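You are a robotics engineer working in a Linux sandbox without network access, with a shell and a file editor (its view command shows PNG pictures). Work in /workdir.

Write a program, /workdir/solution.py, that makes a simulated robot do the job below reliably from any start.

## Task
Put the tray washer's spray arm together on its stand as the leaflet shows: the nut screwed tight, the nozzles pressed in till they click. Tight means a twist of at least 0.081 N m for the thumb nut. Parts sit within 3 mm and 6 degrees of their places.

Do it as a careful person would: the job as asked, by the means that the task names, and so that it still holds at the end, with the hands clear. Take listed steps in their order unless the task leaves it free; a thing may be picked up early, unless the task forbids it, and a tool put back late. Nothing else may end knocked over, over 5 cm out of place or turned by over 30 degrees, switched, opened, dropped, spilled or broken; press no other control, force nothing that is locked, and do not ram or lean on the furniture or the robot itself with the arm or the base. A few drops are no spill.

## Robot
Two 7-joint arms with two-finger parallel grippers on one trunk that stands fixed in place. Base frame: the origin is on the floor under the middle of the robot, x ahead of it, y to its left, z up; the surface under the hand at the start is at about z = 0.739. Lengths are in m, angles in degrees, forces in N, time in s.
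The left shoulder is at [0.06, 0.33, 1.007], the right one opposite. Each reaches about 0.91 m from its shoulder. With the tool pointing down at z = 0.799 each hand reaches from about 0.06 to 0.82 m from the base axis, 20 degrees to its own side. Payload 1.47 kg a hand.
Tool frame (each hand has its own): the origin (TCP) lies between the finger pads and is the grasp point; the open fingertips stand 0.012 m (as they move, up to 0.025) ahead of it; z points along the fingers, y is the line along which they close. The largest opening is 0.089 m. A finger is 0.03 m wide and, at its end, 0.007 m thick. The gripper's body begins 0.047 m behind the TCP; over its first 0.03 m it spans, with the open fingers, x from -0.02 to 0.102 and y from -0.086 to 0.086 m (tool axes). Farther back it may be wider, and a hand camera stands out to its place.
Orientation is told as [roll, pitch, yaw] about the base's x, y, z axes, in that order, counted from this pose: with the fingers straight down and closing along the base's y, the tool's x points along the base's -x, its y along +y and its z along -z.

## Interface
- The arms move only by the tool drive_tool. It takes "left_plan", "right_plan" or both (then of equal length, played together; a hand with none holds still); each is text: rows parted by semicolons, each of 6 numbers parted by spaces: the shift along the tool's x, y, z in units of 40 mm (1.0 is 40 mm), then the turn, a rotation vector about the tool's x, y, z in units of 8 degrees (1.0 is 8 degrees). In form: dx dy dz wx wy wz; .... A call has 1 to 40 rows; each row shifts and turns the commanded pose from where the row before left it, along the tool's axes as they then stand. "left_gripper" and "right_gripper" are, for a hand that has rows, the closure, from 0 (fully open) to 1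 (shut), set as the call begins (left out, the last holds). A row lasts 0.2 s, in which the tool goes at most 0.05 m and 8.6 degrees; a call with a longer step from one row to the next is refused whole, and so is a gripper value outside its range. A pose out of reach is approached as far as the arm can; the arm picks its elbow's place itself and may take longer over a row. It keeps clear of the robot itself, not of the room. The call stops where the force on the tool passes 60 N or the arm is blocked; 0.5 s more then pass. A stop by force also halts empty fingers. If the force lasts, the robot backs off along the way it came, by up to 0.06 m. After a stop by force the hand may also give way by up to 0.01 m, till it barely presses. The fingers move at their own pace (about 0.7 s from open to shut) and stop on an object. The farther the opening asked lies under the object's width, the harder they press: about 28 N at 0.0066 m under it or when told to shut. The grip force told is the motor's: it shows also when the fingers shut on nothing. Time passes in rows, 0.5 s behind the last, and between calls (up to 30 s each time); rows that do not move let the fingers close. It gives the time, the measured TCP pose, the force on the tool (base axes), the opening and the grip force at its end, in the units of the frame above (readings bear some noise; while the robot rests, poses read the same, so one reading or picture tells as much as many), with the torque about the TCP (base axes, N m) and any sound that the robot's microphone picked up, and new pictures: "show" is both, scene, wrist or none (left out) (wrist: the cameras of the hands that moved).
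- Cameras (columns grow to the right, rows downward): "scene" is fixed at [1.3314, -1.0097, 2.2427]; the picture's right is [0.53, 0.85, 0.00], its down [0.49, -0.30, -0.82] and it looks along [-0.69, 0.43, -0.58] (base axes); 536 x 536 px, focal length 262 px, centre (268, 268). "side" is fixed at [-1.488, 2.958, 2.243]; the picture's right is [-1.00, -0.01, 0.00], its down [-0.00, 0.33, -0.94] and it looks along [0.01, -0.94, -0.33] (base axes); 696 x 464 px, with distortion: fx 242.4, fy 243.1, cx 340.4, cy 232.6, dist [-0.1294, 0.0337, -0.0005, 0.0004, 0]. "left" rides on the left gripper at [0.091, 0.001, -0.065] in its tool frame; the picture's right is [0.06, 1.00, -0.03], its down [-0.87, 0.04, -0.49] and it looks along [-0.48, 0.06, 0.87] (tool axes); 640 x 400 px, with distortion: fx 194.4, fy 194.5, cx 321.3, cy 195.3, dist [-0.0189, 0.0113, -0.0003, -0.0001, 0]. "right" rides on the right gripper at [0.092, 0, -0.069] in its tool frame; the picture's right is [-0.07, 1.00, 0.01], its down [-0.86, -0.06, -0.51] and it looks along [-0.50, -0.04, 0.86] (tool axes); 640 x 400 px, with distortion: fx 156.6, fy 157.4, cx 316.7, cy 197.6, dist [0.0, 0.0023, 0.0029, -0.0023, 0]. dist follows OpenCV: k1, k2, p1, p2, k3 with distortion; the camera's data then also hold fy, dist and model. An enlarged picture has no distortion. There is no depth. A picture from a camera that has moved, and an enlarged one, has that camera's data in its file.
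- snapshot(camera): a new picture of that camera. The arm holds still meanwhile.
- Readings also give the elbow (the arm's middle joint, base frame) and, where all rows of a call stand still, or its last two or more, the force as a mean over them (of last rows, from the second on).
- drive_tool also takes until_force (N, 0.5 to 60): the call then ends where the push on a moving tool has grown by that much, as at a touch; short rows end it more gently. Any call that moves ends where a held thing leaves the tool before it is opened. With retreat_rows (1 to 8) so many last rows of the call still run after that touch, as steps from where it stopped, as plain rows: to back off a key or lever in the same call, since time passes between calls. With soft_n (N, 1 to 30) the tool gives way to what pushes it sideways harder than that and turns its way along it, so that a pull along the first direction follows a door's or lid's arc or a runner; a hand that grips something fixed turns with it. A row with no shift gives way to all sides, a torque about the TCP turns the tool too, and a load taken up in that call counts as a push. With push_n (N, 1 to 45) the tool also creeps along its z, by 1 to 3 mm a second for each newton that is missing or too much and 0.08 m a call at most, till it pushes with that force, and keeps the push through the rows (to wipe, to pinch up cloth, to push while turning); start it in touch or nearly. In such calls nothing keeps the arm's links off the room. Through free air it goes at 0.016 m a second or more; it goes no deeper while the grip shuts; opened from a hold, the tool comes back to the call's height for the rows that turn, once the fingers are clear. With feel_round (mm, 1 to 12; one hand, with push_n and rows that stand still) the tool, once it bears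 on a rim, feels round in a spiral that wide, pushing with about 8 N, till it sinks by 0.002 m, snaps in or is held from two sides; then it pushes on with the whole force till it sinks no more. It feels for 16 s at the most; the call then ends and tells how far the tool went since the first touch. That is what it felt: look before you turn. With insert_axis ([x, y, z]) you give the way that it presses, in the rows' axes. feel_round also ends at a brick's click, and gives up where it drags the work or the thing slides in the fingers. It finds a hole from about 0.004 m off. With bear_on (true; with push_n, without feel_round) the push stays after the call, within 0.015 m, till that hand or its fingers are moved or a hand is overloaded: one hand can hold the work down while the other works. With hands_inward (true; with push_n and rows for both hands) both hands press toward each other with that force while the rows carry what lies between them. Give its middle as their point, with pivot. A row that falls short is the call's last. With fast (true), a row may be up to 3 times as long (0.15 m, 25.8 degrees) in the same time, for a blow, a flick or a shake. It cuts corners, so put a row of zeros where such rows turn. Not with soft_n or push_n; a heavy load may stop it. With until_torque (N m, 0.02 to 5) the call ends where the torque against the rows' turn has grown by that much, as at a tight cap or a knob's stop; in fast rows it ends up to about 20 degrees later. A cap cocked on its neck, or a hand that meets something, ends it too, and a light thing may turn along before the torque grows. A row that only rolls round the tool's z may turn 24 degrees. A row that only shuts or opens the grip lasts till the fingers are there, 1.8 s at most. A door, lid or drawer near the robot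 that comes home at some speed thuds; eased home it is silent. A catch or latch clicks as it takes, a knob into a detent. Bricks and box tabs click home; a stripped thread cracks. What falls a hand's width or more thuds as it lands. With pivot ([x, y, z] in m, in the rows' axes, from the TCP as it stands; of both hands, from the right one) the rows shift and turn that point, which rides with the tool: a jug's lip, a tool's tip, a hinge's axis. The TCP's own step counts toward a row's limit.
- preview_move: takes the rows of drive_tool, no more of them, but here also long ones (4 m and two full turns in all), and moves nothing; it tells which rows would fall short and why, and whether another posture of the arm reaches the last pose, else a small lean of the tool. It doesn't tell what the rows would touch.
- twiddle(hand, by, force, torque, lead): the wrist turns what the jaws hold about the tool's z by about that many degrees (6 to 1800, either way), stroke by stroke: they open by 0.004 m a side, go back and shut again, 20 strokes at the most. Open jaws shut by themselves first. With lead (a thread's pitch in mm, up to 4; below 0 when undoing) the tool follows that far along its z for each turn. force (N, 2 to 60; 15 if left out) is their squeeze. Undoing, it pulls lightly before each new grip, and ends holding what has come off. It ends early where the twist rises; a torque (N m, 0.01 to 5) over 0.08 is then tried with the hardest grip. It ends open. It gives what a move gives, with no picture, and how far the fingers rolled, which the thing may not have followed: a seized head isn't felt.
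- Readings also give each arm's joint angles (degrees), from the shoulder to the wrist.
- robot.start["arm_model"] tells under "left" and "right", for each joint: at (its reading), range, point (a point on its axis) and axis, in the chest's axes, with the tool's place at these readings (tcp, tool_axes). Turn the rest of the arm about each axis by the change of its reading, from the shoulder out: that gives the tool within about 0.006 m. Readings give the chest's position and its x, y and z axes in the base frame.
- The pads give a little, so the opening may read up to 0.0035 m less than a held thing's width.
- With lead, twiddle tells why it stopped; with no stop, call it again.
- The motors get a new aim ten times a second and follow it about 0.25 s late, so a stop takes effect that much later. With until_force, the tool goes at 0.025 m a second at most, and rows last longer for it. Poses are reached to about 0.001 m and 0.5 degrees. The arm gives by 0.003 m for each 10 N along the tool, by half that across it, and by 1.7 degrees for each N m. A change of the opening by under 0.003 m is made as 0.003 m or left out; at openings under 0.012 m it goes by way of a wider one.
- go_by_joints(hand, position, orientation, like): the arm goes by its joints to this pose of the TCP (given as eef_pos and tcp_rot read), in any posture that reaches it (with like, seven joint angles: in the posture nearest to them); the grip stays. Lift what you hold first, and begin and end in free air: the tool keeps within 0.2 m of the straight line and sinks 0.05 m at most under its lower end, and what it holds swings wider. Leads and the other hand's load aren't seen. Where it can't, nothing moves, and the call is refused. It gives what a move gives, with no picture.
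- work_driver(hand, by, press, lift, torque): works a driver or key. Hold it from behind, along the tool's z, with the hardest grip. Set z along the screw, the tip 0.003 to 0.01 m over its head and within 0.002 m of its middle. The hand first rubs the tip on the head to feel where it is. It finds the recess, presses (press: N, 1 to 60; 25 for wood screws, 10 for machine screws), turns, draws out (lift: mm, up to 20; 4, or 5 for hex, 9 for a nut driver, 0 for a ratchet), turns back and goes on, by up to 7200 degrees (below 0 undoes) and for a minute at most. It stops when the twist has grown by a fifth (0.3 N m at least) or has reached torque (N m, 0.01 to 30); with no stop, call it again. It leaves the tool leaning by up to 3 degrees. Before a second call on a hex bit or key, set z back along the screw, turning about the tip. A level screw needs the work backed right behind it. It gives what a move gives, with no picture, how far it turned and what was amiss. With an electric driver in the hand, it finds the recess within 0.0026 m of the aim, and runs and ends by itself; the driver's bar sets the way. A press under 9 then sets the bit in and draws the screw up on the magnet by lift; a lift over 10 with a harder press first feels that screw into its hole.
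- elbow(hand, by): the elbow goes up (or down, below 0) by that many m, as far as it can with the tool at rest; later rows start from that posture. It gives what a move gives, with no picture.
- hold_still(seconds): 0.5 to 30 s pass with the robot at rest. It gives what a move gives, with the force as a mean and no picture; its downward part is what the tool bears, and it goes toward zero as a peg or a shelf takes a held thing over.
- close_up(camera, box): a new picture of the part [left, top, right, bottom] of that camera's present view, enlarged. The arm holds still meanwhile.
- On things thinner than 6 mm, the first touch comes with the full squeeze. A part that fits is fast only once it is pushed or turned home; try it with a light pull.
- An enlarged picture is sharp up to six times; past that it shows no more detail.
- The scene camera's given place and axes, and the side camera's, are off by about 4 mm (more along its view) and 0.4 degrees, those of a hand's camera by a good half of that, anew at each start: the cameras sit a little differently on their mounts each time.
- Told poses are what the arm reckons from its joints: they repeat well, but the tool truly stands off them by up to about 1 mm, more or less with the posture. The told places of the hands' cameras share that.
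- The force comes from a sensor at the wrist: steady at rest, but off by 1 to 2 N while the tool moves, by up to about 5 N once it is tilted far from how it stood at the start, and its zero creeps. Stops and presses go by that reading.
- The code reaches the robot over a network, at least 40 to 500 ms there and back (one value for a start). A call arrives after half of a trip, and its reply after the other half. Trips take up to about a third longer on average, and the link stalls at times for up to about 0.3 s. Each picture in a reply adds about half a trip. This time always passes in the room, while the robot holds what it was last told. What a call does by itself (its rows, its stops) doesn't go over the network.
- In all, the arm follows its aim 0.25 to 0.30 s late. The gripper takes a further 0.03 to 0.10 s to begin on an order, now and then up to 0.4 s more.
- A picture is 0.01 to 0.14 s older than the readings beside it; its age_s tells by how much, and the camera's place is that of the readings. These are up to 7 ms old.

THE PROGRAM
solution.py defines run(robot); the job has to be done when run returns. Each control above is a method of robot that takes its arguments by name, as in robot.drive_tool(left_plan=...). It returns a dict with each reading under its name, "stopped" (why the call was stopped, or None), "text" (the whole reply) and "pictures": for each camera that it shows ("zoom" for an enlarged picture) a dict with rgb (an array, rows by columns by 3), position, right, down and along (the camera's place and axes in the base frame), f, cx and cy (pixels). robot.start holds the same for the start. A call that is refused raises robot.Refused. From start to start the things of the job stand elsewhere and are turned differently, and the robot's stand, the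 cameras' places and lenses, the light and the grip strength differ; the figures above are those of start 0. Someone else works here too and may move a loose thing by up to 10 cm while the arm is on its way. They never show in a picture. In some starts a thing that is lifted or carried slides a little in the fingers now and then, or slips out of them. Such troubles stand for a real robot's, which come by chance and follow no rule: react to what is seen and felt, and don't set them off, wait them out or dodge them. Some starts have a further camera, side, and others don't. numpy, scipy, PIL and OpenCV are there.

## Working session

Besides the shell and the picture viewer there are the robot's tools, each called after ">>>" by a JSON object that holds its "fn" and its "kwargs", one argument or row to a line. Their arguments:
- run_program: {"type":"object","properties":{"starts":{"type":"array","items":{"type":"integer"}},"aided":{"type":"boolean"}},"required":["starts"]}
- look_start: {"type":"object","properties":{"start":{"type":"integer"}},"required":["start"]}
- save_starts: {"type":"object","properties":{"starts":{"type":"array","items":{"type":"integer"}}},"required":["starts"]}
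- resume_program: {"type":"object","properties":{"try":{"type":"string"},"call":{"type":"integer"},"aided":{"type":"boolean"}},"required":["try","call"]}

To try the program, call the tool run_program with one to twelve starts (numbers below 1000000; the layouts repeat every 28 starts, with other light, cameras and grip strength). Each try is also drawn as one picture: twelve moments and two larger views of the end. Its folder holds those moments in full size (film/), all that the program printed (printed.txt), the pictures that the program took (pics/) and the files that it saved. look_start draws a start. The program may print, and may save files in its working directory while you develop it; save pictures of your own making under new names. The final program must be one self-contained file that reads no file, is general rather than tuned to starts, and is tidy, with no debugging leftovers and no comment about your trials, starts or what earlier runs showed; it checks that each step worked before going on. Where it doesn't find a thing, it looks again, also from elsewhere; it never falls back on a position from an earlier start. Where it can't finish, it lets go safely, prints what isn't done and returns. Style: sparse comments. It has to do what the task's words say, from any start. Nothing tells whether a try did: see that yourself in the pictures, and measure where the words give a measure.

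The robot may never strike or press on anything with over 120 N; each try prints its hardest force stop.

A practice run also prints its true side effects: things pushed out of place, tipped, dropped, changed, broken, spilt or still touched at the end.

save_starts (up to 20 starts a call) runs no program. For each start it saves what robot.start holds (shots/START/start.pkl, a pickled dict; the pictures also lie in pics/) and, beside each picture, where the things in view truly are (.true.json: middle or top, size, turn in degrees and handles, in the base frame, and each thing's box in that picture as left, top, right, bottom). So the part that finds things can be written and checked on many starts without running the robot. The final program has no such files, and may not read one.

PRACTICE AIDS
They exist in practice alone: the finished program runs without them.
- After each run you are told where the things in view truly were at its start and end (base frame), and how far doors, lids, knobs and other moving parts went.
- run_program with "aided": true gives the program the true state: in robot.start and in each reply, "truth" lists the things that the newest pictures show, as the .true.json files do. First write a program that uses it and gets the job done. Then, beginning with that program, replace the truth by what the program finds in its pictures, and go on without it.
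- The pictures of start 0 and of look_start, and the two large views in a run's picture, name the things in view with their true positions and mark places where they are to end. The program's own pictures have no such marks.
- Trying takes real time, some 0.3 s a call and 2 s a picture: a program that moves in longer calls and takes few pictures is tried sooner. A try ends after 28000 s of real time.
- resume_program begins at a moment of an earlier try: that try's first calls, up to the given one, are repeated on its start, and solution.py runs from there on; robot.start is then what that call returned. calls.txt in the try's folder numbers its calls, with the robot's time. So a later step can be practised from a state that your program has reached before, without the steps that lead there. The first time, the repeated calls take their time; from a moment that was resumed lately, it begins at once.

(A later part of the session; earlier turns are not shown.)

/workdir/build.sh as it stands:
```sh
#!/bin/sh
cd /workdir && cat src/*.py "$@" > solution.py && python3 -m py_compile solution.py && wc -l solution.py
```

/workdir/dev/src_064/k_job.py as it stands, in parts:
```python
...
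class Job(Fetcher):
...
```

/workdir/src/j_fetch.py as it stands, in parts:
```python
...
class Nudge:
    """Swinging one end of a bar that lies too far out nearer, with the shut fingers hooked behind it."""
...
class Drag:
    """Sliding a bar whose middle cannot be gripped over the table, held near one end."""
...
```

```bash
cd /workdir && cat src/j_fetch.py
```

```text
# ---------------------------------------------------------------- picking parts up

TIP_HEIGHT = {"ring": 0.002, "nut": 0.004, "bar": 0.003, "nozzle": 0.0135}
FLANK = {"ring": (1, 10), "nut": (5, 14), "nozzle": (11, 21)}
GRASP_LEANS = (0, -10, -20, -30, -40, -50, 12, 24)
PLAY = 0.014
HOVER = 0.055


def grasp_pose(part, yaw, lean):
    """Leaning fingers take the part near their lower corner."""
    R = tool_axes(yaw, lean)
    x = 0.01 * np.clip(lean / 25, -1, 1)
    tips = part.foot + UP * (TIP_HEIGHT[part.kind] + (0.015 - abs(x)) * np.sin(np.radians(abs(lean))))
    return tips - R @ [x, 0, tip_length(part.width)], R


def astride(bar, along, yaw, lean):
    return grasp_pose(bar.moved(bar.at([along, 0, 0]) - bar.foot), bearing(bar.axes[:, 0]) + yaw, lean)


def corner_pose(corner, yaw, lean):
    """The pose that has the fingertips' lower corner at this point."""
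    R = tool_axes(yaw, lean)
    return corner - R @ [0.015 * np.sign(lean), 0, tip_length(0)], R


def upright_lean(held):
    up = held.axes[:, 2]
    return np.degrees(np.arctan2(-up[0], -up[2]))


def set_pose(held, foot, yaw):
    """The pose that stands the held part upright with its foot there."""
    R = tool_axes(yaw, upright_lean(held))
    return foot - R @ held.foot, R


def rest_pose(held, place, yaw, lean):
    """The pose that rests the held part at this place: as upright as the hand can set it, else at this lean."""
    if abs(held.axes[1, 2]) < 0.15:
        lean = next(angle for angle in wrap(upright_lean(held) + np.array([0, 90, -90, 180])) if -68 < angle < 37)
    R = tool_axes(yaw, lean)
    lowest = min((held.skin() @ R[2]).min(), R[2, 2] * tip_length(held.width) - 0.015 * abs(R[2, 0]) - 0.0015)
    return place - at_height(R @ held.middle, lowest), R


def yaws(part):
    return bearing(part.axes[:, 0]) + (np.array([0, 180]) if part.kind == "bar" else np.arange(0, 360, 15))


def fallen_grasps(part):
    """(Cost, pose) pairs for a part that does not stand; those that cannot stand it up at once cost more."""
    floor, up = part.skin()[:, 2].min(), part.axes[:, 2]
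    flank = part.at(grid([0], [0], np.linspace(*FLANK[part.kind], 5)))
    for yaw, lean, ahead, lift in grid(bearing(up) + np.arange(0, 360, 15), (0, -10, -20, -30, -40, -56, -62, 24),
                                       np.arange(-0.0125, 0.015, 0.003), (0.002, 0.007, 0.012)):
        R = tool_axes(yaw, lean)
        tips = at_height(part.middle + heading(yaw) * ahead, floor + lift + 0.015 * abs(R[2, 0]))
        endways = abs(R[:, 1] @ up)
        x, _, z = (((flank if endways < 0.1 else part.middle) - tips) @ R).T
        cover = np.minimum(0.015 - np.abs(x), -z).max()
        if cover > 0.003:
            pose = (tips - R[:, 2] * tip_length(part.width), R)
            held = part.carried(pose, ORIGIN)
            rested = held.carried(ORIGIN, rest_pose(held, ORIGIN[0], 0, lean))
            yield (3 * ramp(cover, 0.008, 0.003) + 3 * (0.1 < endways < 0.99) + 3 * rested.skin()[:, 2].min() / MM
                   + np.interp(rested.axes[2, 2], (-1, 0, 1), (35, 12, 0))), pose


class Nudge:
    """Swinging one end of a bar that lies too far out nearer, with the shut fingers hooked behind it."""

    HOOK_HEIGHT = 0.01

    def __init__(self, hand, bar, along, degrees):
        self.hand, self.bar, self.along, self.degrees = hand, bar, along, degrees
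        self.far_side = np.sign(bar.axes[:, 1] @ (bar.foot - hand.arm.shoulder))
        self.length = np.radians(degrees) * (abs(along) + 150) * MM
        self.lead_in = -0.008 / self.length
        self.opening, self.leans = 0, None

    def bar_at(self, share):
        end = np.sign(self.along)
        return self.bar.moved(rotation=turn(UP, -end * self.far_side * self.degrees * share),
                              about=self.bar.at([-150 * end, 0, 0]))

    def pose(self, share, lean):
        bar = self.bar_at(share)
        point, out = bar.at([self.along, 0, 0]), bar.axes[:, 1] * self.far_side
        askew = np.radians(np.clip(wrap(bearing(point - self.hand.arm.shoulder) - bearing(out)), -50, 50))
        overhang = (bar.height - self.HOOK_HEIGHT) * np.tan(np.radians(-lean)) * np.cos(askew)
        corner = point + UP * self.HOOK_HEIGHT + out * (bar.width / 2 + overhang + 0.008 * abs(np.sin(askew)))
        return corner_pose(corner, bearing(out) + np.degrees(askew) + 180, lean)

    def plan(self, obstacles, table):
        def easiest(share):
            return cheapest([(-lean / 15, lean) for lean in range(-10, -61, -5)], lambda lean: self.hand.strain(
                [raised(self.pose(share, lean), by) for by in (0, HOVER)], obstacles, table, 0))

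        costs, self.leans = zip(easiest(self.lead_in), easiest(0.5), easiest(1))
        return max(costs)

    def path(self):
        return [self.pose(share, np.interp(share, [0, 0.5, 1], self.leans))
                for share in np.linspace(self.lead_in, 1, min(40, 16 + int(self.length / 0.008)))]


class TopNudge(Nudge):
    """The same with the fingertips pressed on the bar's top, where they cannot reach behind it."""

    def pose(self, share, lean):
        height = HEIGHT["bar"] + np.interp(share, [self.lead_in, 0], [3, -4])
        point = self.bar_at(max(share, 0)).at([self.along, -6 * self.far_side, height])
        return corner_pose(point, bearing(point - self.hand.arm.shoulder) + 180, lean)


class Drag:
    """Sliding a bar whose middle cannot be gripped over the table, held near one end."""

    def __init__(self, hand, bar, way, length):
        self.hand, self.bar, self.way, self.length = hand, bar, way, length
        self.opening, self.grasp = bar.width + PLAY, None

    def bar_at(self, share):
        return self.bar.moved(self.bar.axes @ heading(self.way) * self.length * share)

    def pose(self, share, grasp):
        return astride(self.bar_at(share), *grasp)

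    def plan(self, obstacles, table):
        def strain(grasp):
            poses = [raised(self.pose(share, grasp), by) for by in (0, HOVER) for share in (0, 1, 0.5)]
            return self.hand.strain(poses, obstacles, table, self.opening)

        grasps = grid((-140, -95, -50, 50, 95, 140), (0, 180), (0, -15, -30, -45))
        cost, self.grasp = cheapest([(abs(along) / 100 - lean / 15, (along, yaw, lean)) for along, yaw, lean in grasps],
                                    strain)
        return cost

    def path(self):
        return [raised(self.pose(share, self.grasp), 0.001 * (share > 0)) for share in np.linspace(0, 1, 16)]


class Fetcher(Bench):
    def entry(self, seat):
        """How far over its seat a part begins to go in."""
        return STEM * MM * self.scale if seat.kind == "nozzle" else self.stand.top[2] - seat.foot[2]

    def over(self, seat, pose):
        """The pose from which to look at a seat: a leaning hand stands aside, so that its load does not hide it."""
        p, R = raised(pose, self.entry(seat) + 0.024)
        return p - at_height(R[:, 2], 0) * 0.04 * (R[2, 0] > 0), R

    def choose_setting(self, hand, held, seats):
        """The easiest (cost, (seat, pose)) among (cost, seat) for the held part."""
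        nozzle = held.kind == "nozzle"
        obstacles = self.obstacles(*[part for part in [self.stand] + self.mounted if not nozzle or part.kind == "bar"],
                                   *self.perched(held.name))
        options = []
        for cost, seat in seats:
            for yaw in yaws(seat):
                pose = set_pose(held, seat.foot, yaw)
                options.append((cost + hand.effort(pose) / 2 + self.misgiving(hand, pose), (seat, pose)))
        return cheapest(options, lambda option: hand.strain(
            [self.over(*option), option[1]], obstacles, self.table, held.width + PLAY, held))

    def grasp_strain(self, hand, part, pose, obstacles):
        hover = raised(pose, HOVER)
        return (self.misgiving(hand, pose) + 6 * self.screened(hand, hover, part.middle)
                + hand.strain([pose, hover], obstacles, self.table, part.span(pose) + PLAY))

    def choose_grasp(self, part, seats, obstacles, settings):
        """The easiest (cost, (hand, pose)) that also lets the hand set a standing part on one of its seats."""
        def strain(option):
            hand, pose = option
            cost, lean = self.grasp_strain(hand, part, pose, obstacles), round(pose[1][2, 0], 2)
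            if cost == np.inf or not part.upright:
                return cost
            if (hand, lean) not in settings:
                settings[hand, lean] = self.choose_setting(hand, part.carried(pose, ORIGIN), seats)[0]
            return cost + settings[hand, lean]

        grasps = [(max(-lean / 7, lean ** 2 / 90), grasp_pose(part, yaw, lean))
                  for yaw in yaws(part) for lean in GRASP_LEANS] if part.upright else fallen_grasps(part)
        return cheapest([(cost + hand.effort(pose) / 2, (hand, pose)) for cost, pose in grasps for hand in self.hands],
                        strain)

    def fetch(self, name, seats):
        """Finds a loose part for one of seats(), stands it up if need be and lifts it; gives the hand that holds it."""
        searches = 0
        for _ in range(24):
            for hand in self.hands:
                if hand.held:
                    return hand
            parts = self.perched(name) or self.lying(name)
            if not parts:
                if searches == 3:
                    raise Missing(f"the {self.lying_at(name, UP)} was not found")
                self.search(name, searches)
                searches += 1
                continue
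            self.uncover()
            settings = {}
            (cost, choice), part = min(((self.choose_grasp(part, seats(), self.obstacles(part), settings), part)
                                        for part in parts), key=lambda pair: pair[0][0])
            slide = part.kind == "bar" and self.plan_slide(part, seats(), cost, settings)
            if slide:
                self.draw_in(slide)
            elif choice:
                self.take(part, *choice)
            elif self.really_there(part):
                if self.berth < 0.001:
                    raise Trouble(f"no hand can take the {part}")
                self.berth -= BERTH / 3
        raise Trouble(f"the {self.lying_at(name, UP)} could not be picked up")

    def search(self, name, variant):
        for hand in self.hands:
            hand.grip(WIDEST)
        views = [self.unblocked(view, None, self.mounted) for view in self.survey(variant)]
        self.mistaken = []
        for _ in range(3):
            self.take_stock(views, Area(), [name])
            self.uncover()
            guesses = self.lying(name) * (name != "bar")
            self.loose = [part for part in self.loose if part not in guesses]
            self.mistaken += guesses
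            for guess in guesses:
                with suppress(Trouble):
                    self.note_loose(self.examine(guess))
            if self.lying(name):
                break
        self.mistaken = []

    def really_there(self, part):
        try:
            hand = self.go_and_look(part.top)
        except Trouble:
            self.mistaken.append(part)
            self.loose.remove(part)
            return False
        return bool(self.confirm(hand, part))

    def take(self, part, hand, pose):
        hand.grip(part.span(pose) + PLAY)
        self.bring(hand, raised(pose, HOVER))
        seen = self.confirm(hand, part)
        if seen:
            turned = seen.axes @ part.axes.T
            self.close_on(hand, seen, (seen.middle + turned @ (pose[0] - part.middle), turned @ pose[1]))
            if not seen.upright:
                self.check_grip(hand)
                self.put_down(hand)

    def close_on(self, hand, part, pose):
        hand.settle(raised(pose, 0.03), 0.001)
        if hand.shift(pose[0] - hand.pose[0], 0.004, until_force=6)["stopped"]:
            hand.shift(UP * 0.002)
        if hand.pose[0][2] < pose[0][2] + 0.005:
            hand.grip(0)
        if not -0.008 < hand.opening - part.span(pose) < 0.002:
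            hand.grip(part.span(pose) + PLAY)
            hand.shift(UP * HOVER)
            if self.failed:
                self.loose.remove(part)
                self.note_loose(part.kind != "bar" and self.examine(part))
            raise Trouble(f"the fingers missed the {part}")
        p, R = hand.pose
        self.loose.remove(part)
        self.vacated.append(part)
        hand.hold(part.moved(R[:, 1] * ((p - part.middle) @ R[:, 1]),
                             turn(UP, wrap(tool_yaw((p, R)) - bearing(part.axes[:, 0]), 180) * part.upright)))
        hand.shift(UP * HOVER, 0.008)

    def check_grip(self, hand):
        """Measures how the part sits in the fingers, where it may have slid."""
        p, R = hand.pose
        part, pads = hand.holding(), p + R[:, 2] * 0.017
        near = part.at(grid([-60, 110], [-25, 25], [20]) * [np.sign(part.axes[:, 0] @ R[:, 0]), 1, 1])
        view = hand.look(near if part.kind == "bar" else part.skin(9))
        fits = [fit_part([view], part, [R[:, 0] * reach, R[:, 1] * 0.001, R[:, 2] * reach], turns, about=pads)
                for reach, turns in ((0.003, []), (0.008, [R[:, 1] * 0.25]))]
        seen, quality = fits[fits[1][1] > fits[0][1] + 0.04]
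        if quality > 0.25:
            hand.hold(seen)

    def plan_slide(self, bar, seats, cost_now, settings):
        """A nudge or drag that makes the bar easier to take than it is now, or None."""
        def remoteness(moved):
            return 60 * max(0.0, min(norm((moved.foot - hand.arm.shoulder)[:2]) for hand in self.hands) - 0.7)

        def strain(slide):
            gap = min(part_gap(slide.bar_at(t), obstacles) for t in (0.25, 0.5, 0.75, 1, 1.1))
            cost = np.inf if gap < least_gap else slide.plan(obstacles, self.table) + 3 * ramp(gap, 0.03, 0)
            if cost == np.inf:
                return cost
            moved = slide.bar_at(1)
            return cost + min(self.choose_grasp(moved, seats, obstacles, settings)[0], 12 + remoteness(moved))

        if cost_now < 4:
            return None
        obstacles = self.obstacles(bar)
        least_gap = min(0.003, part_gap(bar, obstacles) - 0.001)
        nudges = [(degrees / 30 + cost, kind(hand, bar, end * along, degrees)) for hand in self.hands
                  for end, degrees in grid((-1, 1), (8, 15, 22, 30, 38, 46))
                  for kind, along, cost in ((Nudge, 55, 1.1), (Nudge, 100, 0.6), (Nudge, 140, 0.4), (Nudge, 158, 3),
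                                            (TopNudge, 72, 5), (TopNudge, 119, 4.5), (TopNudge, 156, 5))]
        drags = [(2 + 5 * length, Drag(hand, bar, way, length)) for hand in self.hands
                 for way in range(0, 360, 30) for length in (0.03, 0.06, 0.1, 0.15)]
        cost, slide = cheapest(nudges + drags, strain)
        return slide if cost < cost_now + 1 else None

    def draw_in(self, slide):
        hand = slide.hand
        hand.grip(slide.opening)
        self.bring(hand, raised(slide.path()[0], HOVER))
        slide.bar = self.confirm(hand, slide.bar)
        if slide.bar:
            path = slide.path()
            hand.settle(raised(path[0], 0.025), 0.002)
            blocked = hand.shift(path[0][0] - hand.pose[0], 0.004, until_force=6)["stopped"]
            if not blocked:
                hand.grip(0)
                blocked = hand.drive(hand.rows(path[1:]), until_force=12)["stopped"]
                hand.grip(slide.opening)
            hand.shift(UP * HOVER)
            self.loose[self.loose.index(slide.bar)] = expected = slide.bar_at(0 if blocked else 1)
            self.confirm(hand, expected)
            if blocked:
                raise Trouble("the bar could not be drawn nearer")

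    def awkwardness(self, bar):
        """A cost for the bar pointing so on its stand: for the room it leaves, the parts it covers and its reach."""
        def reach(point):
            nozzle = Part("red", point, self.scale)
            return cheapest([(-lean / 10, grasp_pose(nozzle, yaw, lean))
                             for yaw in range(0, 360, 30) for lean in (0, -10, -20, -30, -40)],
                            lambda pose: hand.strain([pose], fixed, self.table, 0.03))[0]

        waiting = [part for part in self.loose if part.kind != "bar" and part.foot[2] < bar.foot[2]]
        nozzles = [part.foot for part in waiting if part.kind == "nozzle"] or [self.stand.foot]
        hand = min(self.hands, key=lambda hand: norm(np.median(nozzles, 0) - hand.arm.shoulder))
        fixed = self.obstacles(self.stand, *self.mounted, *self.loose)
        gap = part_gap(bar, fixed)
        if gap <= 0:
            return np.inf
        shade = part_gap(bar, balls([at_height(part.middle, bar.middle[2]) for part in waiting], 0.0))
        return (4 * ramp(gap, 0.05, 0) + 8 * ramp(shade, 0.07, 0.02) + 8 * (shade < 0.02)
                + min(8, max(reach(bar.at([x, 0, STEM])) for x in SOCKETS[::5])))

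    def plan_bar_turn(self, bar, cost_of):
        """A hand, its pose astride the mounted bar and a turn that lowers this cost by much; or None."""
        def strain(option):
            hand, pose, degrees = option
            path = [swung(pose, bar.foot, angle) for angle in np.linspace(degrees, 0, 4)]
            return (hand.strain([pose, raised(pose, HOVER)], at_rest, self.table, bar.width + PLAY)
                    + hand.strain([raised(path[0], HOVER)] + path, fixed, self.table, bar.width + PLAY)) / 2

        now, options = cost_of(bar), []
        for sense in (-1, 1) if now > 4 else ():
            for degrees in sense * np.arange(10, 91, 10):
                cost = cost_of(bar.moved(rotation=turn(UP, degrees))) + abs(degrees) / 60
                if cost == np.inf:
                    break
                for hand, (along, yaw, lean) in itertools.product(
                        self.hands, grid((-119, -72, 72, 119), (0, 180), (0, -15, -30)) if cost < now - 4 else []):
                    pose = astride(bar, along, yaw, lean)
                    options.append((cost + hand.effort(pose) / 4 - lean / 30 + self.misgiving(hand, pose),
                                    (hand, pose, degrees)))
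        at_rest, fixed = self.obstacles(bar), self.obstacles(self.stand, *self.mounted)
        return cheapest(options, strain)[1]

    def uncover(self):
        """Turns the mounted bar off loose parts that lie under it, or back into easy reach."""
        if len(self.mounted) > 1:
            self.turn_bar(self.awkwardness)

    def turn_bar(self, cost_of):
        plan = self.plan_bar_turn(self.on_stand("bar"), cost_of)
        if not plan:
            return
        (hand, pose, degrees), bar = plan, self.on_stand("bar")
        hand.grip(bar.width + PLAY)
        self.bring(hand, raised(pose, HOVER))
        seen = self.sight_bar(hand, bar)
        if not seen or angle_between(seen.axes[:, 0], bar.axes[:, 0]) > 10:
            self.find_bar()
            return
        pose = swung(pose, bar.foot, bearing(seen.axes[:, 0] @ bar.axes))
        hand.settle(raised(pose, 0.04), 0.002)
        if not hand.shift(pose[0] - hand.pose[0], 0.004, until_force=4)["stopped"]:
            hand.swing(bar.foot, degrees + 4 * np.sign(degrees), 2.5, until_force=4)
        hand.shift(UP * HOVER)
        self.note_bar(seen.moved(rotation=turn(UP, tool_yaw(hand.pose) - tool_yaw(pose))))
        self.find_bar(hand)

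    def let_go(self, hand, rise):
        hand.grip(hand.opening + PLAY)
        hand.shift(UP * rise, 0.015)

    def table_places(self):
        """Points that are surely on the table, since they lie between things that stand or stood on it."""
        known = [self.stand.foot, *self.leaflet.at([[0, 1], [1, 1]])]
        for part in self.vacated + self.loose:
            known += list(part.at(grid([-150, 150] if part.kind == "bar" else [0], [0], [0])))
        middles = [at_height(a + b, 0) / 2 for a, b in itertools.combinations_with_replacement(known, 2)]
        return np.unique(np.round(np.array(middles) / 0.06), axis=0) * 0.06 + UP * self.table

    def put_down(self, hand):
        """Rests the held part on the table where it is easy to take again."""
        def strain(pose):
            cost = hand.strain([pose, raised(pose, HOVER)], obstacles, self.table, hand.opening + PLAY, hand.held)
            rested = hand.held.carried(ORIGIN, pose)
            if cost == np.inf or abs(rested.axes[2, 2]) > 0.5:
                return cost
            retake = corner_pose(at_height(rested.middle, self.table + 0.002), bearing(rested.axes[:, 2]), -60)
            return cost + min(12, *[self.grasp_strain(other, rested, retake, obstacles) for other in self.hands])

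        obstacles = self.obstacles()
        poses = [rest_pose(hand.held, place, yaw, -np.degrees(np.arcsin(hand.pose[1][2, 0])))
                 for place in self.table_places() for yaw in range(0, 360, 30)]
        _, pose = cheapest([(hand.effort(pose) + 3 * ramp(norm(pose[0] - hand.arm.shoulder), 0.65, 0.85), pose)
                            for pose in poses], strain)
        if pose is None:
            raise Trouble(f"there is no place to put the {hand.held} down")
        self.bring(hand, raised(pose, HOVER))
        hand.settle(raised(pose, 0.008), 0.002)
        hand.shift(-UP * 0.016, 0.001, until_force=3)
        rested = hand.held.carried(ORIGIN, pose)
        self.let_go(hand, HOVER)
        self.note_loose(rested if rested.kind == "bar" else self.examine(rested))
```

```bash
cd /workdir && cat src/k_job.py
```

```text
# ---------------------------------------------------------------- the job

TIGHT = 0.105
GRIPPED_PRESS, HARD_PRESS, HARDEST_PRESS = 19, 49, 59
BAR_SAG = 0.075


class Job(Fetcher):
    def spindle_seat(self, name):
        return Part(name, self.mounted[-1].top if self.mounted else self.stand.at([0, 0, COLLAR]), self.scale)

    def socket_seat(self, name, socket):
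        bar = self.on_stand("bar")
        return Part(name, bar.at([socket, 0, HEIGHT["bar"] - STEM]), self.scale, bar.axes)

    def bar_seats(self):
        seats = [self.spindle_seat("bar").moved(rotation=turn(UP, yaw)) for yaw in range(0, 180, 10)]
        costs = [self.awkwardness(seat) for seat in seats]
        if min(costs) == np.inf:
            raise Trouble("there is no room for the bar on the stand")
        return [(cost - min(costs), seat) for cost, seat in zip(costs, seats) if cost < np.inf]

    def aim_at_socket(self, hand, seat):
        bar = self.on_stand("bar")
        along = (seat.foot - bar.foot) @ bar.axes
        view = self.unblocked(hand.look(seat.at(grid([-62, 62], [-30, 30], [STEM]))), hand, self.mounted[2:])
        turned, _ = fit_part([view], bar, level(0.001), [UP * 0.15])
        seen, quality = fit_part([view], turned, level(0.002), [UP * 0.015], about=seat.middle)
        if quality < 0.25:
            raise Trouble("the bar is not seen on its stand")
        self.note_bar(turned)
        return Part(seat.name, seen.foot + seen.axes @ along, self.scale, turned.axes)

    def rise_over(self, hand, seat):
        """How far over this seat a picture shows its part; infinite if it is not there."""
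        if seat.kind == "bar":
            seen = self.sight_bar(hand, seat)
            return seen.foot[2] - seat.foot[2] if seen else np.inf
        view = hand.look(seat.skin(18))
        seen, quality = fit_part([view], seat.moved(UP * 0.004), [UP * 0.008, view.pose[1][:, 1] * 0.002],
                                 above=STEM - 0.1 if seat.kind == "nozzle" else -1)
        return seen.foot[2] - seat.foot[2] if quality > 0.25 and coloured(view, seen) else np.inf

    # ---- stacking on the spindle

    def present(self, hand, seats, aim):
        """Brings the held part just over one of its seats; gives that seat and the pose at which it would be home."""
        self.check_grip(hand)
        _, choice = self.choose_setting(hand, hand.held, seats)
        if choice is None:
            self.put_down(hand)
            raise Trouble(f"the {seats[0][1]} has to be gripped anew")
        seat, pose = choice
        self.bring(hand, self.over(seat, pose))
        seen = aim(hand, seat)
        self.check_grip(hand)
        home = set_pose(hand.held, seen.foot, tool_yaw(pose))
        if norm((home[0] - hand.pose[0])[:2]) > 0.008:
            hand.shift(at_height(home[0] - hand.pose[0], 0))
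        hand.settle(raised(home, self.entry(seat) + 0.004))
        return seat, home

    def lower(self, hand, height):
        """Lowers the held part till it rests, giving way sideways or trying nearby; gives whether it got this low."""
        rest, (aim, R) = hand.force, hand.pose
        for aside in [np.zeros(3)] + [heading(angle) * 0.002 for angle in range(0, 360, 90)]:
            hand.settle((at_height(aim + aside, hand.pose[0][2]), R), 0.001)
            for _ in range(3):
                hand.shift(UP * min(height - 0.007 - hand.pose[0][2], -0.001), 0.003, until_force=6)
                if hand.pose[0][2] <= height:
                    return True
                for _ in range(3):
                    hand.shift(at_height(np.clip(0.3 * (hand.force - rest), -1, 1), -2) * MM)
                load = (hand.force - rest)[2]
                hand.shift(UP * max(0.0, load) * 0.6 * MM)
                if load > 4 and hand.pose[0][2] > height:
                    break
            hand.shift(UP * 0.005)
        return False

    def thread(self, name, again):
        seats = self.bar_seats() if name == "bar" else [(0, self.spindle_seat(name))]
        seat = seats[0][1]
        slack = self.entry(seat) - 0.002 if seat.kind == "nut" else 0.0035

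        def in_place(hand):
            return self.rise_over(hand, self.aim_at_spindle(hand, seat)) < slack + 0.003

        if not again or self.in_sight(name) or not in_place(self.go_and_look(self.stand.top)):
            hand = self.fetch(name, lambda: seats)
            seat, home = self.present(hand, seats, self.aim_at_spindle)
            if not self.lower(hand, home[0][2] + slack):
                raise Trouble(f"the {seat} does not go down the spindle")
            self.let_go(hand, self.entry(seat) + 0.035)
            if seat.kind == "nut" and not in_place(hand):
                raise Trouble("the nut is not seen on the spindle")
        self.mounted.append(self.centred(seat))
        if again and name == "bar":
            self.find_bar(self.last_goal[0])

    # ---- the nut

    def plan_strokes(self, nut):
        """The hand, lean, middle yaw and span of the longest easy stroke round the nut."""
        def strain(option):
            hand, lean, middle, span = option
            poses = [grasp_pose(nut, middle + span * k / 6, lean) for k in (3, -3, 2, -2, 1, -1, 0)]
            return hand.strain(poses + [raised(poses[-1], HOVER)], obstacles, self.table, nut.width + PLAY)

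        obstacles, options = self.obstacles(self.stand, *self.mounted), []
        for hand, lean, span, aside in itertools.product(self.hands, range(0, -41, -6), (220, 180, 130, 96, 72, 48),
                                                         (0, -30, 30)):
            yaw = bearing(nut.foot - hand.arm.shoulder) + 180 + aside
            pose = grasp_pose(nut, yaw, lean)
            options.append((400 / span - lean / 10 + hand.effort(pose) / 2 + self.misgiving(hand, pose),
                            (hand, lean, yaw, span)))
        _, choice = cheapest(options, strain)
        if choice is None:
            raise Trouble("no hand can turn the nut")
        return choice

    def stroke(self, hand, nut, span, idle):
        """Grips the nut, turns it clockwise till it binds and on in small steps; gives the twist that it bore."""
        hand.grip(0)
        if abs(hand.opening - nut.width) > 0.005:
            hand.grip(nut.width + 0.01)
            raise Trouble("the fingers missed the nut")
        twists = [idle]
        if not span or hand.swing(nut.foot, -span, 7.5, until_torque=0.08)["stopped"]:
            for count in range(12):
                hand.swing(nut.foot, -2, 2)
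                twists.append(hand.twist(nut.foot))
                last = np.array(twists[-3:]) - idle
                if last[-1] > 1.6 * TIGHT or last.min() > 1.2 * TIGHT or count > 2 and last.max() < 0.025:
                    break
        hand.grip(nut.width + 0.01)
        return max(twists) - hand.twist(nut.foot)

    def tighten(self, again):
        if again:
            self.find_bar()
        nut = self.on_stand("nut")
        hand, lean, middle, span = self.plan_strokes(nut)
        hand.grip(nut.width + 0.01)
        self.bring(hand, raised(grasp_pose(nut, middle, lean), HOVER))
        nut = self.aim_at_spindle(hand, nut)
        rise = self.rise_over(hand, nut)
        if rise == np.inf:
            raise Trouble("the nut is not seen on the spindle")
        for height in (0.03, 0):
            hand.settle(raised(grasp_pose(nut, middle, lean), height), 0.001)
        idle = hand.twist(nut.foot)
        tight = rise < 0.003 and self.stroke(hand, nut, 0, idle) > TIGHT
        for _ in range(3600 // span):
            if not tight:
                hand.swing(nut.foot, span / 2 - wrap(tool_yaw(hand.pose) - middle), 18, fast=True)
                hand.settle(grasp_pose(nut, middle + span / 2, lean), 0.0015, tries=2)
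                tight = self.stroke(hand, nut, span, idle) > TIGHT
        hand.swing(nut.foot, wrap(middle - tool_yaw(hand.pose)), 8)
        hand.shift(UP * HOVER)
        if not tight or self.rise_over(hand, self.aim_at_spindle(hand, self.on_stand("nut"))) > 0.003:
            raise Trouble("the nut is not screwed home")
        self.find_bar(hand)

    # ---- the nozzles

    def press(self, hand, hover, mouth, limit, cock=0.0):
        """Presses from this pose toward a socket's mouth till it clicks, then eases off; gives how far the tool sank.

        The bar sags and spins freely and the arm bends under load, so each short step steers the tool back.
        Fingertips also draw a nozzle's top, which stands off by cock, back over its stem.
        Harder pushes are brief, since the arm will not stay bent that far, and circle so that the stem does not jam.
        """
        def push():
            return (hand.force - rest)[2]

        def step(down):
            p, goal = hand.pose[0], start
            if push() > 1.5:
                out = (p - start + cock) @ outward + np.clip(0.25 * (hand.force - rest) @ outward, -1.5, 1.5) * MM
                goal = start - cock + outward * (out if hand.held else np.clip(out, 0.0005, 0.003))
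            goal = at_height(goal, p[2] - down)
            hand.drive(hand.rows([(goal, R)]))
            return np.r_[goal - hand.pose[0], rot_vector(R @ hand.pose[1].T)]

        def sunk():
            return start[2] - hand.pose[0][2] - BAR_SAG * norm(lever)

        def resists():
            return self.rig.clicks == clicks and sunk() < 0.0145

        (start, R), rest, clicks = hover, hand.force, self.rig.clicks
        lever = at_height(mouth - self.stand.foot, 0)
        outward, bend = unit(lever), np.zeros(6)
        while resists() and push() < GRIPPED_PRESS and norm(bend[:3]) < 0.022:
            bend = bend * (push() > 1.5 or norm(bend[:3]) > 0.002) + step(0.003)
        give = bend / max(push(), 10)
        for force in range(GRIPPED_PRESS, limit + 1, 5):
            if resists() and sunk() > 0.004:
                hand.worry(give * np.clip(force - push(), 0, 0.045 / norm(give[:3])), 1 + (force > GRIPPED_PRESS))
        depth = sunk()
        for _ in range(20):
            if push() > 4:
                step(-0.004)
                depth = max(depth, sunk())
        hand.shift(UP * (0.001 + 0.4 * BAR_SAG * norm(lever)))
        return depth

    def stands_in(self, seat):
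        """Whether a nozzle stands in this socket; one that lies there otherwise is noted as loose."""
        seen = self.examine(seat.moved(UP * 0.004))
        standing = seen and seen.upright and norm((seen.foot - seat.foot)[:2]) < 0.005 \
            and seen.foot[2] - seat.foot[2] < 0.0092
        if not standing:
            self.note_loose(seen)
        return standing

    def insert(self, name, socket):
        def seats():
            return [(0, self.socket_seat(name, socket))]

        hand = self.fetch(name, seats)
        seat, home = self.present(hand, seats(), self.aim_at_socket)
        clicks, gripped = self.rig.clicks, hand.held
        sunk = self.press(hand, raised(home, self.entry(seat) + 0.004), hand.holding().foot, GRIPPED_PRESS)
        if self.rig.clicks == clicks:
            self.check_grip(hand)
            slid = home[1][2] @ (hand.held.foot - gripped.foot)
            if sunk - max(0.0, slid - 0.002) < 0.0062 or angle_between(hand.holding().axes[:, 2], UP) > 14:
                raise Trouble(f"the {seat} missed its socket")
        self.let_go(hand, 0.05)
        return hand

    def plan_touch(self, hand, point, directions, obstacles, leans=(0, -10, -20, -30, -40)):
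        """The easiest (cost, pose) that has the shut fingertips at this point."""
        poses = [(lean, corner_pose(point, yaw, lean)) for yaw in directions for lean in leans]
        return cheapest([(hand.effort(pose) / 2 + 4 * bool(lean) - lean / 7 + self.misgiving(hand, pose), pose)
                         for lean, pose in poses],
                        lambda pose: hand.strain([pose, raised(pose, 0.04)], obstacles, self.table, 0))

    def plan_push(self, seat, socket):
        """The hand and pose that press a nozzle, and a pose over the bar's far half at which the other hand keeps
        the stand from tipping, if that is needed and can be done."""
        bar, plans = self.on_stand("bar"), []
        for hand in self.hands:
            cost, pose = self.plan_touch(hand, seat.top, yaws(seat), self.obstacles(self.stand, *self.mounted))
            extra, stop = 0, None
            if pose and abs(socket) == SOCKETS[-1]:
                point = bar.at([-np.sign(socket) * np.mean(SOCKETS[-2:]), 0, HEIGHT["bar"] + 4])
                extra, stop = self.plan_touch(self.other(hand), point, yaws(bar) + 90,
                                              np.vstack([self.obstacles(self.stand, bar), hand.solid(pose)]))
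            plans.append((cost + min(extra / 3, 6), (hand, pose, stop)))
        return min(plans, key=lambda plan: plan[0])[1]

    def push_home(self, name, socket):
        """Presses a nozzle that stands in its socket with the shut fingertips."""
        seat = self.socket_seat(name, socket)
        hand, pose, stop = self.plan_push(seat, socket)
        if pose is None:
            raise Trouble(f"no hand can press the {seat}")
        hand.grip(0.03)
        self.bring(hand, raised(pose, 0.04))
        seen = self.sight(hand, seat.moved(UP * 0.004))
        if not seen or norm((seen.foot - seat.foot)[:2]) > 0.009:
            raise Trouble(f"the {seat} does not stand in its socket")
        seen, _ = fit_part([self.look_closely(hand, seen)], seen, np.eye(3) * 0.001, level(0.2),
                           about=seen.at([0, 0, 18]), above=STEM - 0.1)
        hand.grip(0)
        helper = self.other(hand)
        if stop:
            helper.grip(0)
            self.travel(helper, raised(stop, 0.04))
            helper.settle(raised(stop, 0.025), 0.001)
            helper.shift(stop[0] - helper.pose[0], 0.004, until_force=4)
        hover, stem = (pose[0] + at_height(seen.top - seat.top, 0.013), pose[1]), seen.at([0, 0, 3])
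        hand.settle(hover, 0.0015)
        self.press(hand, hover, stem, HARDEST_PRESS if len(self.failed) > 1 else HARD_PRESS, seen.top - stem)
        for used in [hand, helper] if stop else [hand]:
            used.shift(UP * 0.04)
            used.grip(0.03)
        return hand

    def slant(self, socket, bar):
        """A cost for the bar pointing so that no hand can press straight down on this socket."""
        fixed, point = self.obstacles(self.stand, *self.mounted), bar.at([socket, 0, HEIGHT["bar"] + 20])
        if part_gap(bar, fixed) <= 0:
            return np.inf
        return 8 * all(self.plan_touch(hand, point, range(0, 360, 30), fixed, [0])[0] > 5 for hand in self.hands)

    def press_in(self, name, socket, again):
        clicks = self.rig.clicks
        if not again or self.find_bar().held or not self.stands_in(self.socket_seat(name, socket)):
            hand = self.insert(name, socket)
        else:
            self.turn_bar(partial(self.slant, socket))
        if self.rig.clicks == clicks:
            hand = self.push_home(name, socket)
        if self.rig.clicks == clicks:
            raise Trouble(f"a {name} nozzle did not click")
        self.mounted.append(self.socket_seat(name, socket))
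        self.find_bar(hand)

    def steps(self):
        rings, order, colours = self.read_leaflet()
        for name in (rings[0], "bar", rings[1], "green"):
            yield f"putting on the {self.lying_at(name, UP)}", partial(self.thread, name)
        yield "screwing the nut tight", self.tighten
        for name in order:
            for socket, colour in sorted(zip(SOCKETS, colours), key=lambda pair: abs(pair[0])):
                if colour == name:
                    yield f"pressing in a {name} nozzle", partial(self.press_in, name, socket)
        yield "trying the nut once more", self.tighten

    def back_off(self):
        """After a trouble, lifts the working hand clear and notes the pose that did not work out."""
        hand, pose = self.last_goal
        self.failed.append((hand, pose))
        if norm((pose[0] - hand.pose[0])[:2]) < 0.03 and hand.pose[0][2] < pose[0][2] - 0.005:
            hand.shift(UP * (pose[0][2] - hand.pose[0][2]), 0.004, until_force=15)

    def persist(self, step):
        self.failed, self.berth = [], BERTH
        for attempt in itertools.count():
            try:
                if attempt:
                    self.back_off()
                if attempt in (2, 4, 6) and self.last_goal[0].held:
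                    self.put_down(self.last_goal[0])
                return step(attempt > 0)
            except Trouble as trouble:
                if attempt == 7 or isinstance(trouble, Missing):
                    raise

    def withdraw(self):
        for hand in sorted(self.hands, key=lambda hand: not hand.held):
            with suppress(Trouble):
                if hand.held:
                    self.back_off()
                    self.put_down(hand)
            with suppress(Trouble):
                if hand.held:
                    hand.shift(-UP * 0.2, 0.005, until_force=4)
                    self.let_go(hand, 0.08)
                self.park(hand)

    def assemble(self):
        to_do = [("the whole assembly", None)]
        try:
            self.explore()
            to_do = list(self.steps())
            while to_do:
                self.persist(to_do[0][1])
                to_do.pop(0)
            print("The spray arm is assembled.")
        except Exception as trouble:
            print(f"Stopped: {trouble}. Not done: {', '.join(what for what, _ in to_do)}.")
        self.withdraw()


def run(robot):
    Job(robot).assemble()
```

```bash
cd /workdir && for i in $(seq 1 55); do pgrep -f plan2.py >/dev/null || break; sleep 10; done; head -40 /tmp/p2.txt | cut -c1-200; pgrep -af plan2; cat dev/plan2.py | head -80
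```

```text
exec(open('/workdir/dev/lib.py').read())
import os,multiprocessing as mp,types,io,contextlib,collections,traceback
cv2.setNumThreads(1)
if not os.path.exists('/workdir/dev/layouts.pkl'):
    ds={int(d.split('start')[1])%28:d for d in sorted(glob.glob('/workdir/runs/0[3-9]*')) if os.path.exists(d+'/shots.pkl') and 'read_leaflet' in open(d+'/log.txt').read(9000) and 'explore' in open(d+'/log.txt').read(200)}
    L={}
    for k,d in ds.items():
        J=rebuild(os.path.basename(d)); z=UP*(.739-J.table)
        L[k]=dict(stand=J.stand.foot+z,leaflet=J.leaflet.pose,clutter=J.clutter+z,loose=[(p.name,p.foot+z,bearing(p.axes[:,0])) for p in J.loose],scale=J.scale)
    pickle.dump(L,open('/workdir/dev/layouts.pkl','wb'))
L=pickle.load(open('/workdir/dev/layouts.pkl','rb')); START=pickle.load(open('/workdir/shots/0/start.pkl','rb'))
def layout(seed):
    r=np.random.default_rng(seed); keys=sorted(L)
    if seed<len(keys): l=L[keys[seed]]; s=l['scale']; return Part('stand',l['stand'],s),Leaflet(*l['leaflet'],.739),l['clutter'],[Part(n,f,s,turn(UP,y)) for n,f,y in l['loose']],s
    far=r.random()<.35; fam=[k for k in keys if (k in(0,1,3,16,27))==far]; s=r.uniform(.975,1.045); pick=lambda:L[r.choice(fam)]; jit=lambda:at_height(r.normal(0,.015,3),0)
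    while True:
        moved=r.integers(10); push=lambda i:heading(r.uniform(0,360))*r.uniform(.04,.1)*(i==moved)
        st=Part('stand',pick()['stand']+jit()+push(0),s); x,y,f,w=pick()['leaflet']; j=jit(); lf=Leaflet(x+j[0],y+j[1],f+r.normal(0,3),w,.739); cl=pick()['clutter']
        groups=[balls(at_height(st.foot,0),.085*s),balls(lf.solid(.011)[::3]*[1,1,0],.011),balls(np.vstack([cl*[1,1,0],[9,9,0]]),0)]; loose=[]
        for i,names in enumerate((['bar'],['yellow'],['black'],['green'],['red','blue'])):
            ps=[Part(n,f,s,turn(UP,y)) for n,f,y in pick()['loose'] if n in names]; c=np.mean([p.foot for p in ps],0); d=jit()+push(i+1); T=turn(UP,r.normal(0,8)); ps=[p.moved(d,T,c) for p in ps]; loose+=ps
            g=np.vstack([p.solid() for p in ps])*[1,1,0,1]; g[:,3]+=.015*(i==4); groups.append(g)
        if all((cdist(a[:,:3],b[:,:3])-a[:,3:]-b[:,3]).min()>.012 for a,b in itertools.combinations(groups,2)) and max(p.foot[0] for p in loose)<.9 and st.foot[0]<.77: return st,lf,cl,loose,s
class Fake:
    Refused=KeyboardInterrupt; start=START; span=0
    def put(s,h,p,R,q):
        return {f'{h}_eef_pos':p,f'{h}_tcp_rot':Rotation.from_matrix(R@TOOL_DOWN).as_euler('xyz',degrees=True),f'{h}_joint angles':np.degrees(q),'stopped':None}
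    def go_by_joints(s,hand,position,orientation,like): return {f'{hand}_eef_pos':position,f'{hand}_tcp_rot':orientation,f'{hand}_joint angles':like,'stopped':None}
    def hold_still(s,seconds): return {'stopped':None}
    def drive_tool(s,**k):
        H=s.J.hands['right_plan' in k]; h=H.name; p,R=H.pose; q=H.joints
        for row in k[h+'_plan'].split(';'):
            v=np.array(row.split(),float); p=p+R@v[:3]*.04; R=R@rot(np.radians(v[3:]*8)); n=H.arm.solve(q,(p,R)); q=q if n is None else n
        if n is None: s.J.notes['stretch']+=1
        o=s.put(h,p,R,q)
        if h+'_gripper' in k: o[h+'_width']=max(s.span,(1-k[h+'_gripper'])*WIDEST)
        return o
fit_part=lambda v,p,*a,**k:(p,.6)
Hand.look=lambda s,p=None:types.SimpleNamespace(origin=s.camera().origin,pose=s.pose)
Leaflet.fitted=lambda s,*a:(s,1); Leaflet.read=staticmethod(lambda s:(['yellow','black'],['blue','red'],['red']+['blue']*4+['red']))
class Sim(Job):
    def unblocked(s,v,*a): return v
    def sight(s,h,p): return p
    def feel(s,h,p): return 0
    def look_closely(s,h,p): return h.look()
    def search(s,n,v): raise Missing("lost "+n)
    def examine(s,g): return g
    def stands_in(s,seat): return s.standing==len(s.mounted)
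    def rise_over(s,h,seat): return 0
    def lower(s,h,z): h.shift(UP*(z-h.pose[0][2])); return True
    def stroke(s,h,nut,span,idle): span and h.swing(nut.foot,-span,7.5); return span
    def press(s,h,hover,mouth,limit,c=0): s.rig.clicks+=limit>19; s.standing=len(s.mounted); h.shift(-UP*.012); return .012
    def close_on(s,h,p,pose): s.rig.robot.span=p.span(pose); super().close_on(h,p,pose); s.rig.robot.span=0; s.notes['lean']=max(s.notes['lean'],round(angle_between(-pose[1][:,2],UP)))
    def draw_in(s,n): s.slide=n; s.notes[type(n).__name__]+=1; super().draw_in(n)
    def put_down(s,h): s.notes['put']+=1; super().put_down(h)
    def plan_bar_turn(s,b,c): r=super().plan_bar_turn(b,c); s.notes['turn']+=bool(r); return r
    def plan_push(s,seat,k): r=super().plan_push(seat,k); s.notes['nohelp']+=abs(k)>140 and not r[2]; s.notes['slant']+=bool(r[1]) and r[1][1][2,2]>-.999; return r
    def back_off(s): s.notes['retry']+=1; super().back_off()
    def explore(s):
        for h in s.hands: pose=(np.array([.5,.23*h.side,1.15]),tool_axes(240*h.side,10)); s.rig.state.update(s.rig.robot.put(h.name,*pose,h.arm.elbow_up(pose)))
        s.measure_stand()
def make(seed):
    F=Fake(); J=F.J=Sim(F); J.notes=collections.Counter(); J.standing=0; J.r=np.random.default_rng(seed); J.stand,J.leaflet,J.clutter,J.loose,J.scale=layout(seed); return J
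def one(seed):
    J=make(seed); o=io.StringIO()
    try:
        with contextlib.redirect_stdout(o): J.assemble()
    except Exception: o.write(traceback.format_exc(-2)[-300:])
    far=lambda p:round(min(norm((p.foot-h.arm.shoulder)[:2]) for h in J.hands),2)
    return seed,o.getvalue().split('. Not')[0].strip(),{k:int(v) for k,v in J.notes.items() if v},J.stand.foot[:2].round(2),far(J.stand),len(J.mounted)
if __name__=='__main__':
    a=list(map(int,sys.argv[1:])); R=mp.Pool(os.cpu_count()).map(one,range(*a) if len(a)==2 else a,1)
    print('ok',sum('assembled' in r[1] for r in R),'of',len(R),{k:sum(k in r[2] for r in R) for k in('TopNudge','Nudge','Drag','turn','put','retry','nohelp','stretch','slant')})
    for r in R:
        if 'assembled' not in r[1]: print(*r)
```

```bash
cd /workdir && grep -l "draw_in" runs/06[0-5]*/log.txt | head -30; cat dev/trace.py; cat dev/lg.sh
```

```text
runs/061_start101/log.txt
runs/061_start60/log.txt
runs/063_start200/log.txt
runs/063_start202/log.txt
runs/063_start203/log.txt
runs/063_start204/log.txt
runs/063_start206/log.txt
runs/064_start210/log.txt
runs/064_start213/log.txt
runs/064_start214/log.txt
runs/064_start215/log.txt
runs/064_start217/log.txt
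runs/064_start218/log.txt
runs/064_start220/log.txt
runs/064_start228/log.txt
runs/064_start236/log.txt
runs/065_start230/log.txt
runs/065_start231/log.txt
runs/065_start232/log.txt
runs/065_start234/log.txt


# dev trace
import time as _time, traceback as _tb, pickle as _pk
_log = open('log.txt', 'w'); _depth = [0]; _J = []; _truth = {}; _n = [0]; _shots = []
_NM = {'yellow': 'yellow bearing ring', 'black': 'black bearing ring', 'green': 'thumb nut', 'red': 'red nozzle', 'blue': 'blue nozzle', 'bar': 'spray arm', 'stand': 'spindle stand'}
def _f(v, k=1000, d=1): return '[' + ' '.join('%g' % round(float(x) * k, d) for x in v) + ']'
def _show(o):
    if isinstance(o, Part):
        s = f'<{o.name} {_f(o.middle)} y{bearing(o.axes[:,0]):.1f} t{angle_between(o.axes[:,2],UP):.1f}'
        ts = _truth.get(_NM[o.name])
        if ts:
            t = min(ts, key=lambda t: norm(o.middle - t['centre']))
            if norm(o.middle - t['centre']) < .012: s += f" err{_f(o.middle - t['centre'])} tt{t.get('tilt')}"
        return s + '>'
    if isinstance(o, Hand): return o.name
    if isinstance(o, Drag): return f'drag {o.hand.name} {o.way} {o.length} {np.array(o.grasp)} -> {_show(o.bar_at(1)) if o.bar else 0}'
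    if isinstance(o, Nudge): return f'{type(o).__name__} {o.hand.name} {o.along} {o.degrees} {o.leans} -> {_show(o.bar_at(1)) if o.bar else 0}'
    if isinstance(o, tuple) and len(o) == 2 and isinstance(o[1], np.ndarray) and o[1].shape == (3, 3):
        y = tool_yaw(o); return f'({_f(o[0])} y{y:.0f} l{np.degrees(np.arctan2(o[1][:,2]@heading(y),-o[1][2,2])):.0f})'
    if isinstance(o, (list, tuple)): return '(' + ', '.join(map(_show, o[:7])) + ')' if len(o) < 3 or isinstance(o[0],(str,list,Hand)) else f'({len(o)})'
    if isinstance(o, (float, np.floating)): return '%.3g' % o
    if isinstance(o, np.ndarray): return _f(o, 1, 4) if o.size < 5 and o.ndim == 1 else '.'
    if isinstance(o, (str, int, bool, np.integer, np.bool_)) or o is None: return str(o)
    return '.'
def _w(*a): print(' ' * _depth[0] + ' '.join(map(str, a)), file=_log, flush=True)
_states = {}
def _plain(o):
    if isinstance(o, (Part, Leaflet)): return (type(o).__name__, dict(vars(o)))
    return [_plain(x) for x in o] if isinstance(o, list) else o
def _state():
    J = _J[0]
    _states[_n[0]] = dict({k: _plain(getattr(J, k)) for k in 'stand leaflet clutter berth loose mounted vacated mistaken table scale'.split()},
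        state={k: v for k, v in J.rig.state.items() if k not in ('pictures', 'truth')}, held=[_plain(h.held) for h in J.hands], mounts=[vars(h.mount) for h in J.hands])
def _wrap(owner, name, short=False):
    fn = owner[name] if isinstance(owner, dict) else getattr(owner, name, None)
    if fn is None: return
    def g(*a, **k):
        args = ' '.join(_show(x) for x in a[1:])
        if not short: _w('>', name, args)
        _depth[0] += 1; t0 = _time.process_time()
        try: r = fn(*a, **k)
        except Exception as e:
            _depth[0] -= 1
            if not getattr(e, 'told', 0): _w('!!', name, repr(e)); e.told = 1; print('#%d'%_n[0], e); _state()
            raise
        _depth[0] -= 1; dt = _time.process_time() - t0
        if r is not None or short: _w('=', name, _show(r), '(cpu %.0f)' % dt if dt > 3 else '')
        return r
    if isinstance(owner, dict): owner[name] = g
    else: setattr(owner, name, g)
_call = Rig.call
def _traced(self, control, **k):
    _n[0] += 1
    try: r = _call(self, control, **k)
    except Trouble as e: _w('REFUSED', e, {a: np.round(v, 3).tolist() for a, v in k.items() if isinstance(v, list)}, self.state[k.get('hand', 'left') + '_joint angles']); raise
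    if r.get('pictures'):
        _truth.clear()
        for t in r.get('truth') or []: _truth.setdefault(t['name'], []).append(t)
    h = k.get('hand') or k.get('camera') or ('left' if 'left_plan' in k else 'right'); S = self.state
    opt = ' '.join(f'{a.replace(h+"_","")}={_show(v)}' for a, v in k.items() if a not in ('hand', 'camera', 'position', 'orientation', 'like', 'box') and 'plan' not in a)
    extra = ' | '.join(l.replace(' (right hand)','').replace(' (left hand)','')[:130] for l in r['text'].split('\n') if not l.startswith(('left_', 'right_', 'chest', 'time_s', 'head', 'truth', 'left joints', 'right joints')) and not r.get('pictures'))
    if r.get('pictures'): _w(f'#{_n[0]} {control} {h[0]}')
    elif control == 'hold_still': _w(f'#{_n[0]} t0 hold', extra if 'heard' in extra else '')
    else: _w(f"#{_n[0]} t{S['time_s']:.0f} {control[:5]} {h[0]} {opt} p{_f(S[h+'_eef_pos'])} r{_f(S[h+'_tcp_rot'],1,0)} F{_f(S[h+'_contact_force'],1)} w{S[h+'_width']*1e3:.1f} T{S[h+'_ft_torque'][2]}", extra)
    return r
Rig.call = _traced
_view = Hand.view
def _keep(self, picture):
    v = _view(self, picture)
    _shots.append(dict(n=_n[0], hand=self.name, pose=v.pose, opening=v.opening, truth=dict(_truth), table=_J[0].table, scale=_J[0].scale,
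                       pic={**{a: b for a, b in picture.items() if a != 'rgb'}, 'position': v.origin, 'right': v.axes[0], 'down': v.axes[1], 'along': v.axes[2]}, fits=[]))
    return v
Hand.view = _keep
_fit_part = fit_part
def fit_part(*a, **k):
    p, q = _fit_part(*a, **k); _shots[-1]['fits'].append((p.name, p.foot, p.scale, p.axes, q))
    if len(_shots[-1]['fits']) < 5: _w('fit', _show(p), 'q%.2f' % q, 's%.4f' % p.scale if k.get('growth') else '')
    return p, q
_init = Bench.__init__
def _init2(self, robot): _init(self, robot); _J.append(self)
Bench.__init__ = _init2
_skip = {'perched', 'slant', 'uncover', 'turn_bar', 'over', 'note_loose', 'screened', 'awkwardness', 'look_closely', 'in_holder', 'lying', 'grasp_strain', 'table_places', 'travel', 'plan_touch', 'other', 'obstacles', 'unblocked', 'lying_at', 'yaws', 'bar', 'entry', 'spindle_seat', 'park', 'bring', 'best_pose', 'choose_setting', 'choose_grasp', 'assemble', 'socket_seat', 'on_stand', 'misgiving', 'in_sight', 'steps', 'persist', 'note_stand', 'note_bar', 'centred', 'sight_stand', 'let_go', 'sight', 'bar_seats'}
for _c in (Bench, Fetcher, Job):
    for _m, _v in list(vars(_c).items()):
        if callable(_v) and not _m.startswith('_') and _m not in _skip: _wrap(_c, _m)
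_run = run
def run(robot):
    try: _run(robot)
    except Exception: _w(_tb.format_exc(-3,False)[-700:]); print('EXC', _tb.format_exc().strip().split('\n')[-1])
    _w('mount', [_f(h.mount_error * [1e3, 1e3, 1e3, 1], 1, 2) for h in _J[0].hands])
    _pk.dump(_states, open('states.pkl', 'wb')); _pk.dump(_shots, open('shots.pkl', 'wb'))
#!/bin/sh
# lg.sh RUN from to [width]
awk -v a=$2 -v b=$3 'match($0,/^ *#[0-9]+/){n=substr($1,2)+0} n>=a && n<=b' /workdir/runs/$1/log.txt | sed -e 's/^ *//' -e 's/ t[0-9]* drive / /' -e 's/stopped in row \([0-9]*\): \(.\{20\}\).*/stop\1 \2/' -e 's/ y0.0 t0.0//' -e 's/stops so far[^|]*//' | cut -c1-${4:-170}
```

```bash
cd /workdir && cat > dev/top.py <<'E'


_plan = Nudge.plan
Nudge.plan = lambda s, *a: _plan(s, *a) - 4 if isinstance(s, TopNudge) else np.inf
Drag.plan = lambda s, *a: np.inf
_steps = Job.steps
Job.steps = lambda s: itertools.islice(_steps(s), 2)
E
./build.sh dev/trace.py dev/top.py
```

```text
2257 solution.py
```

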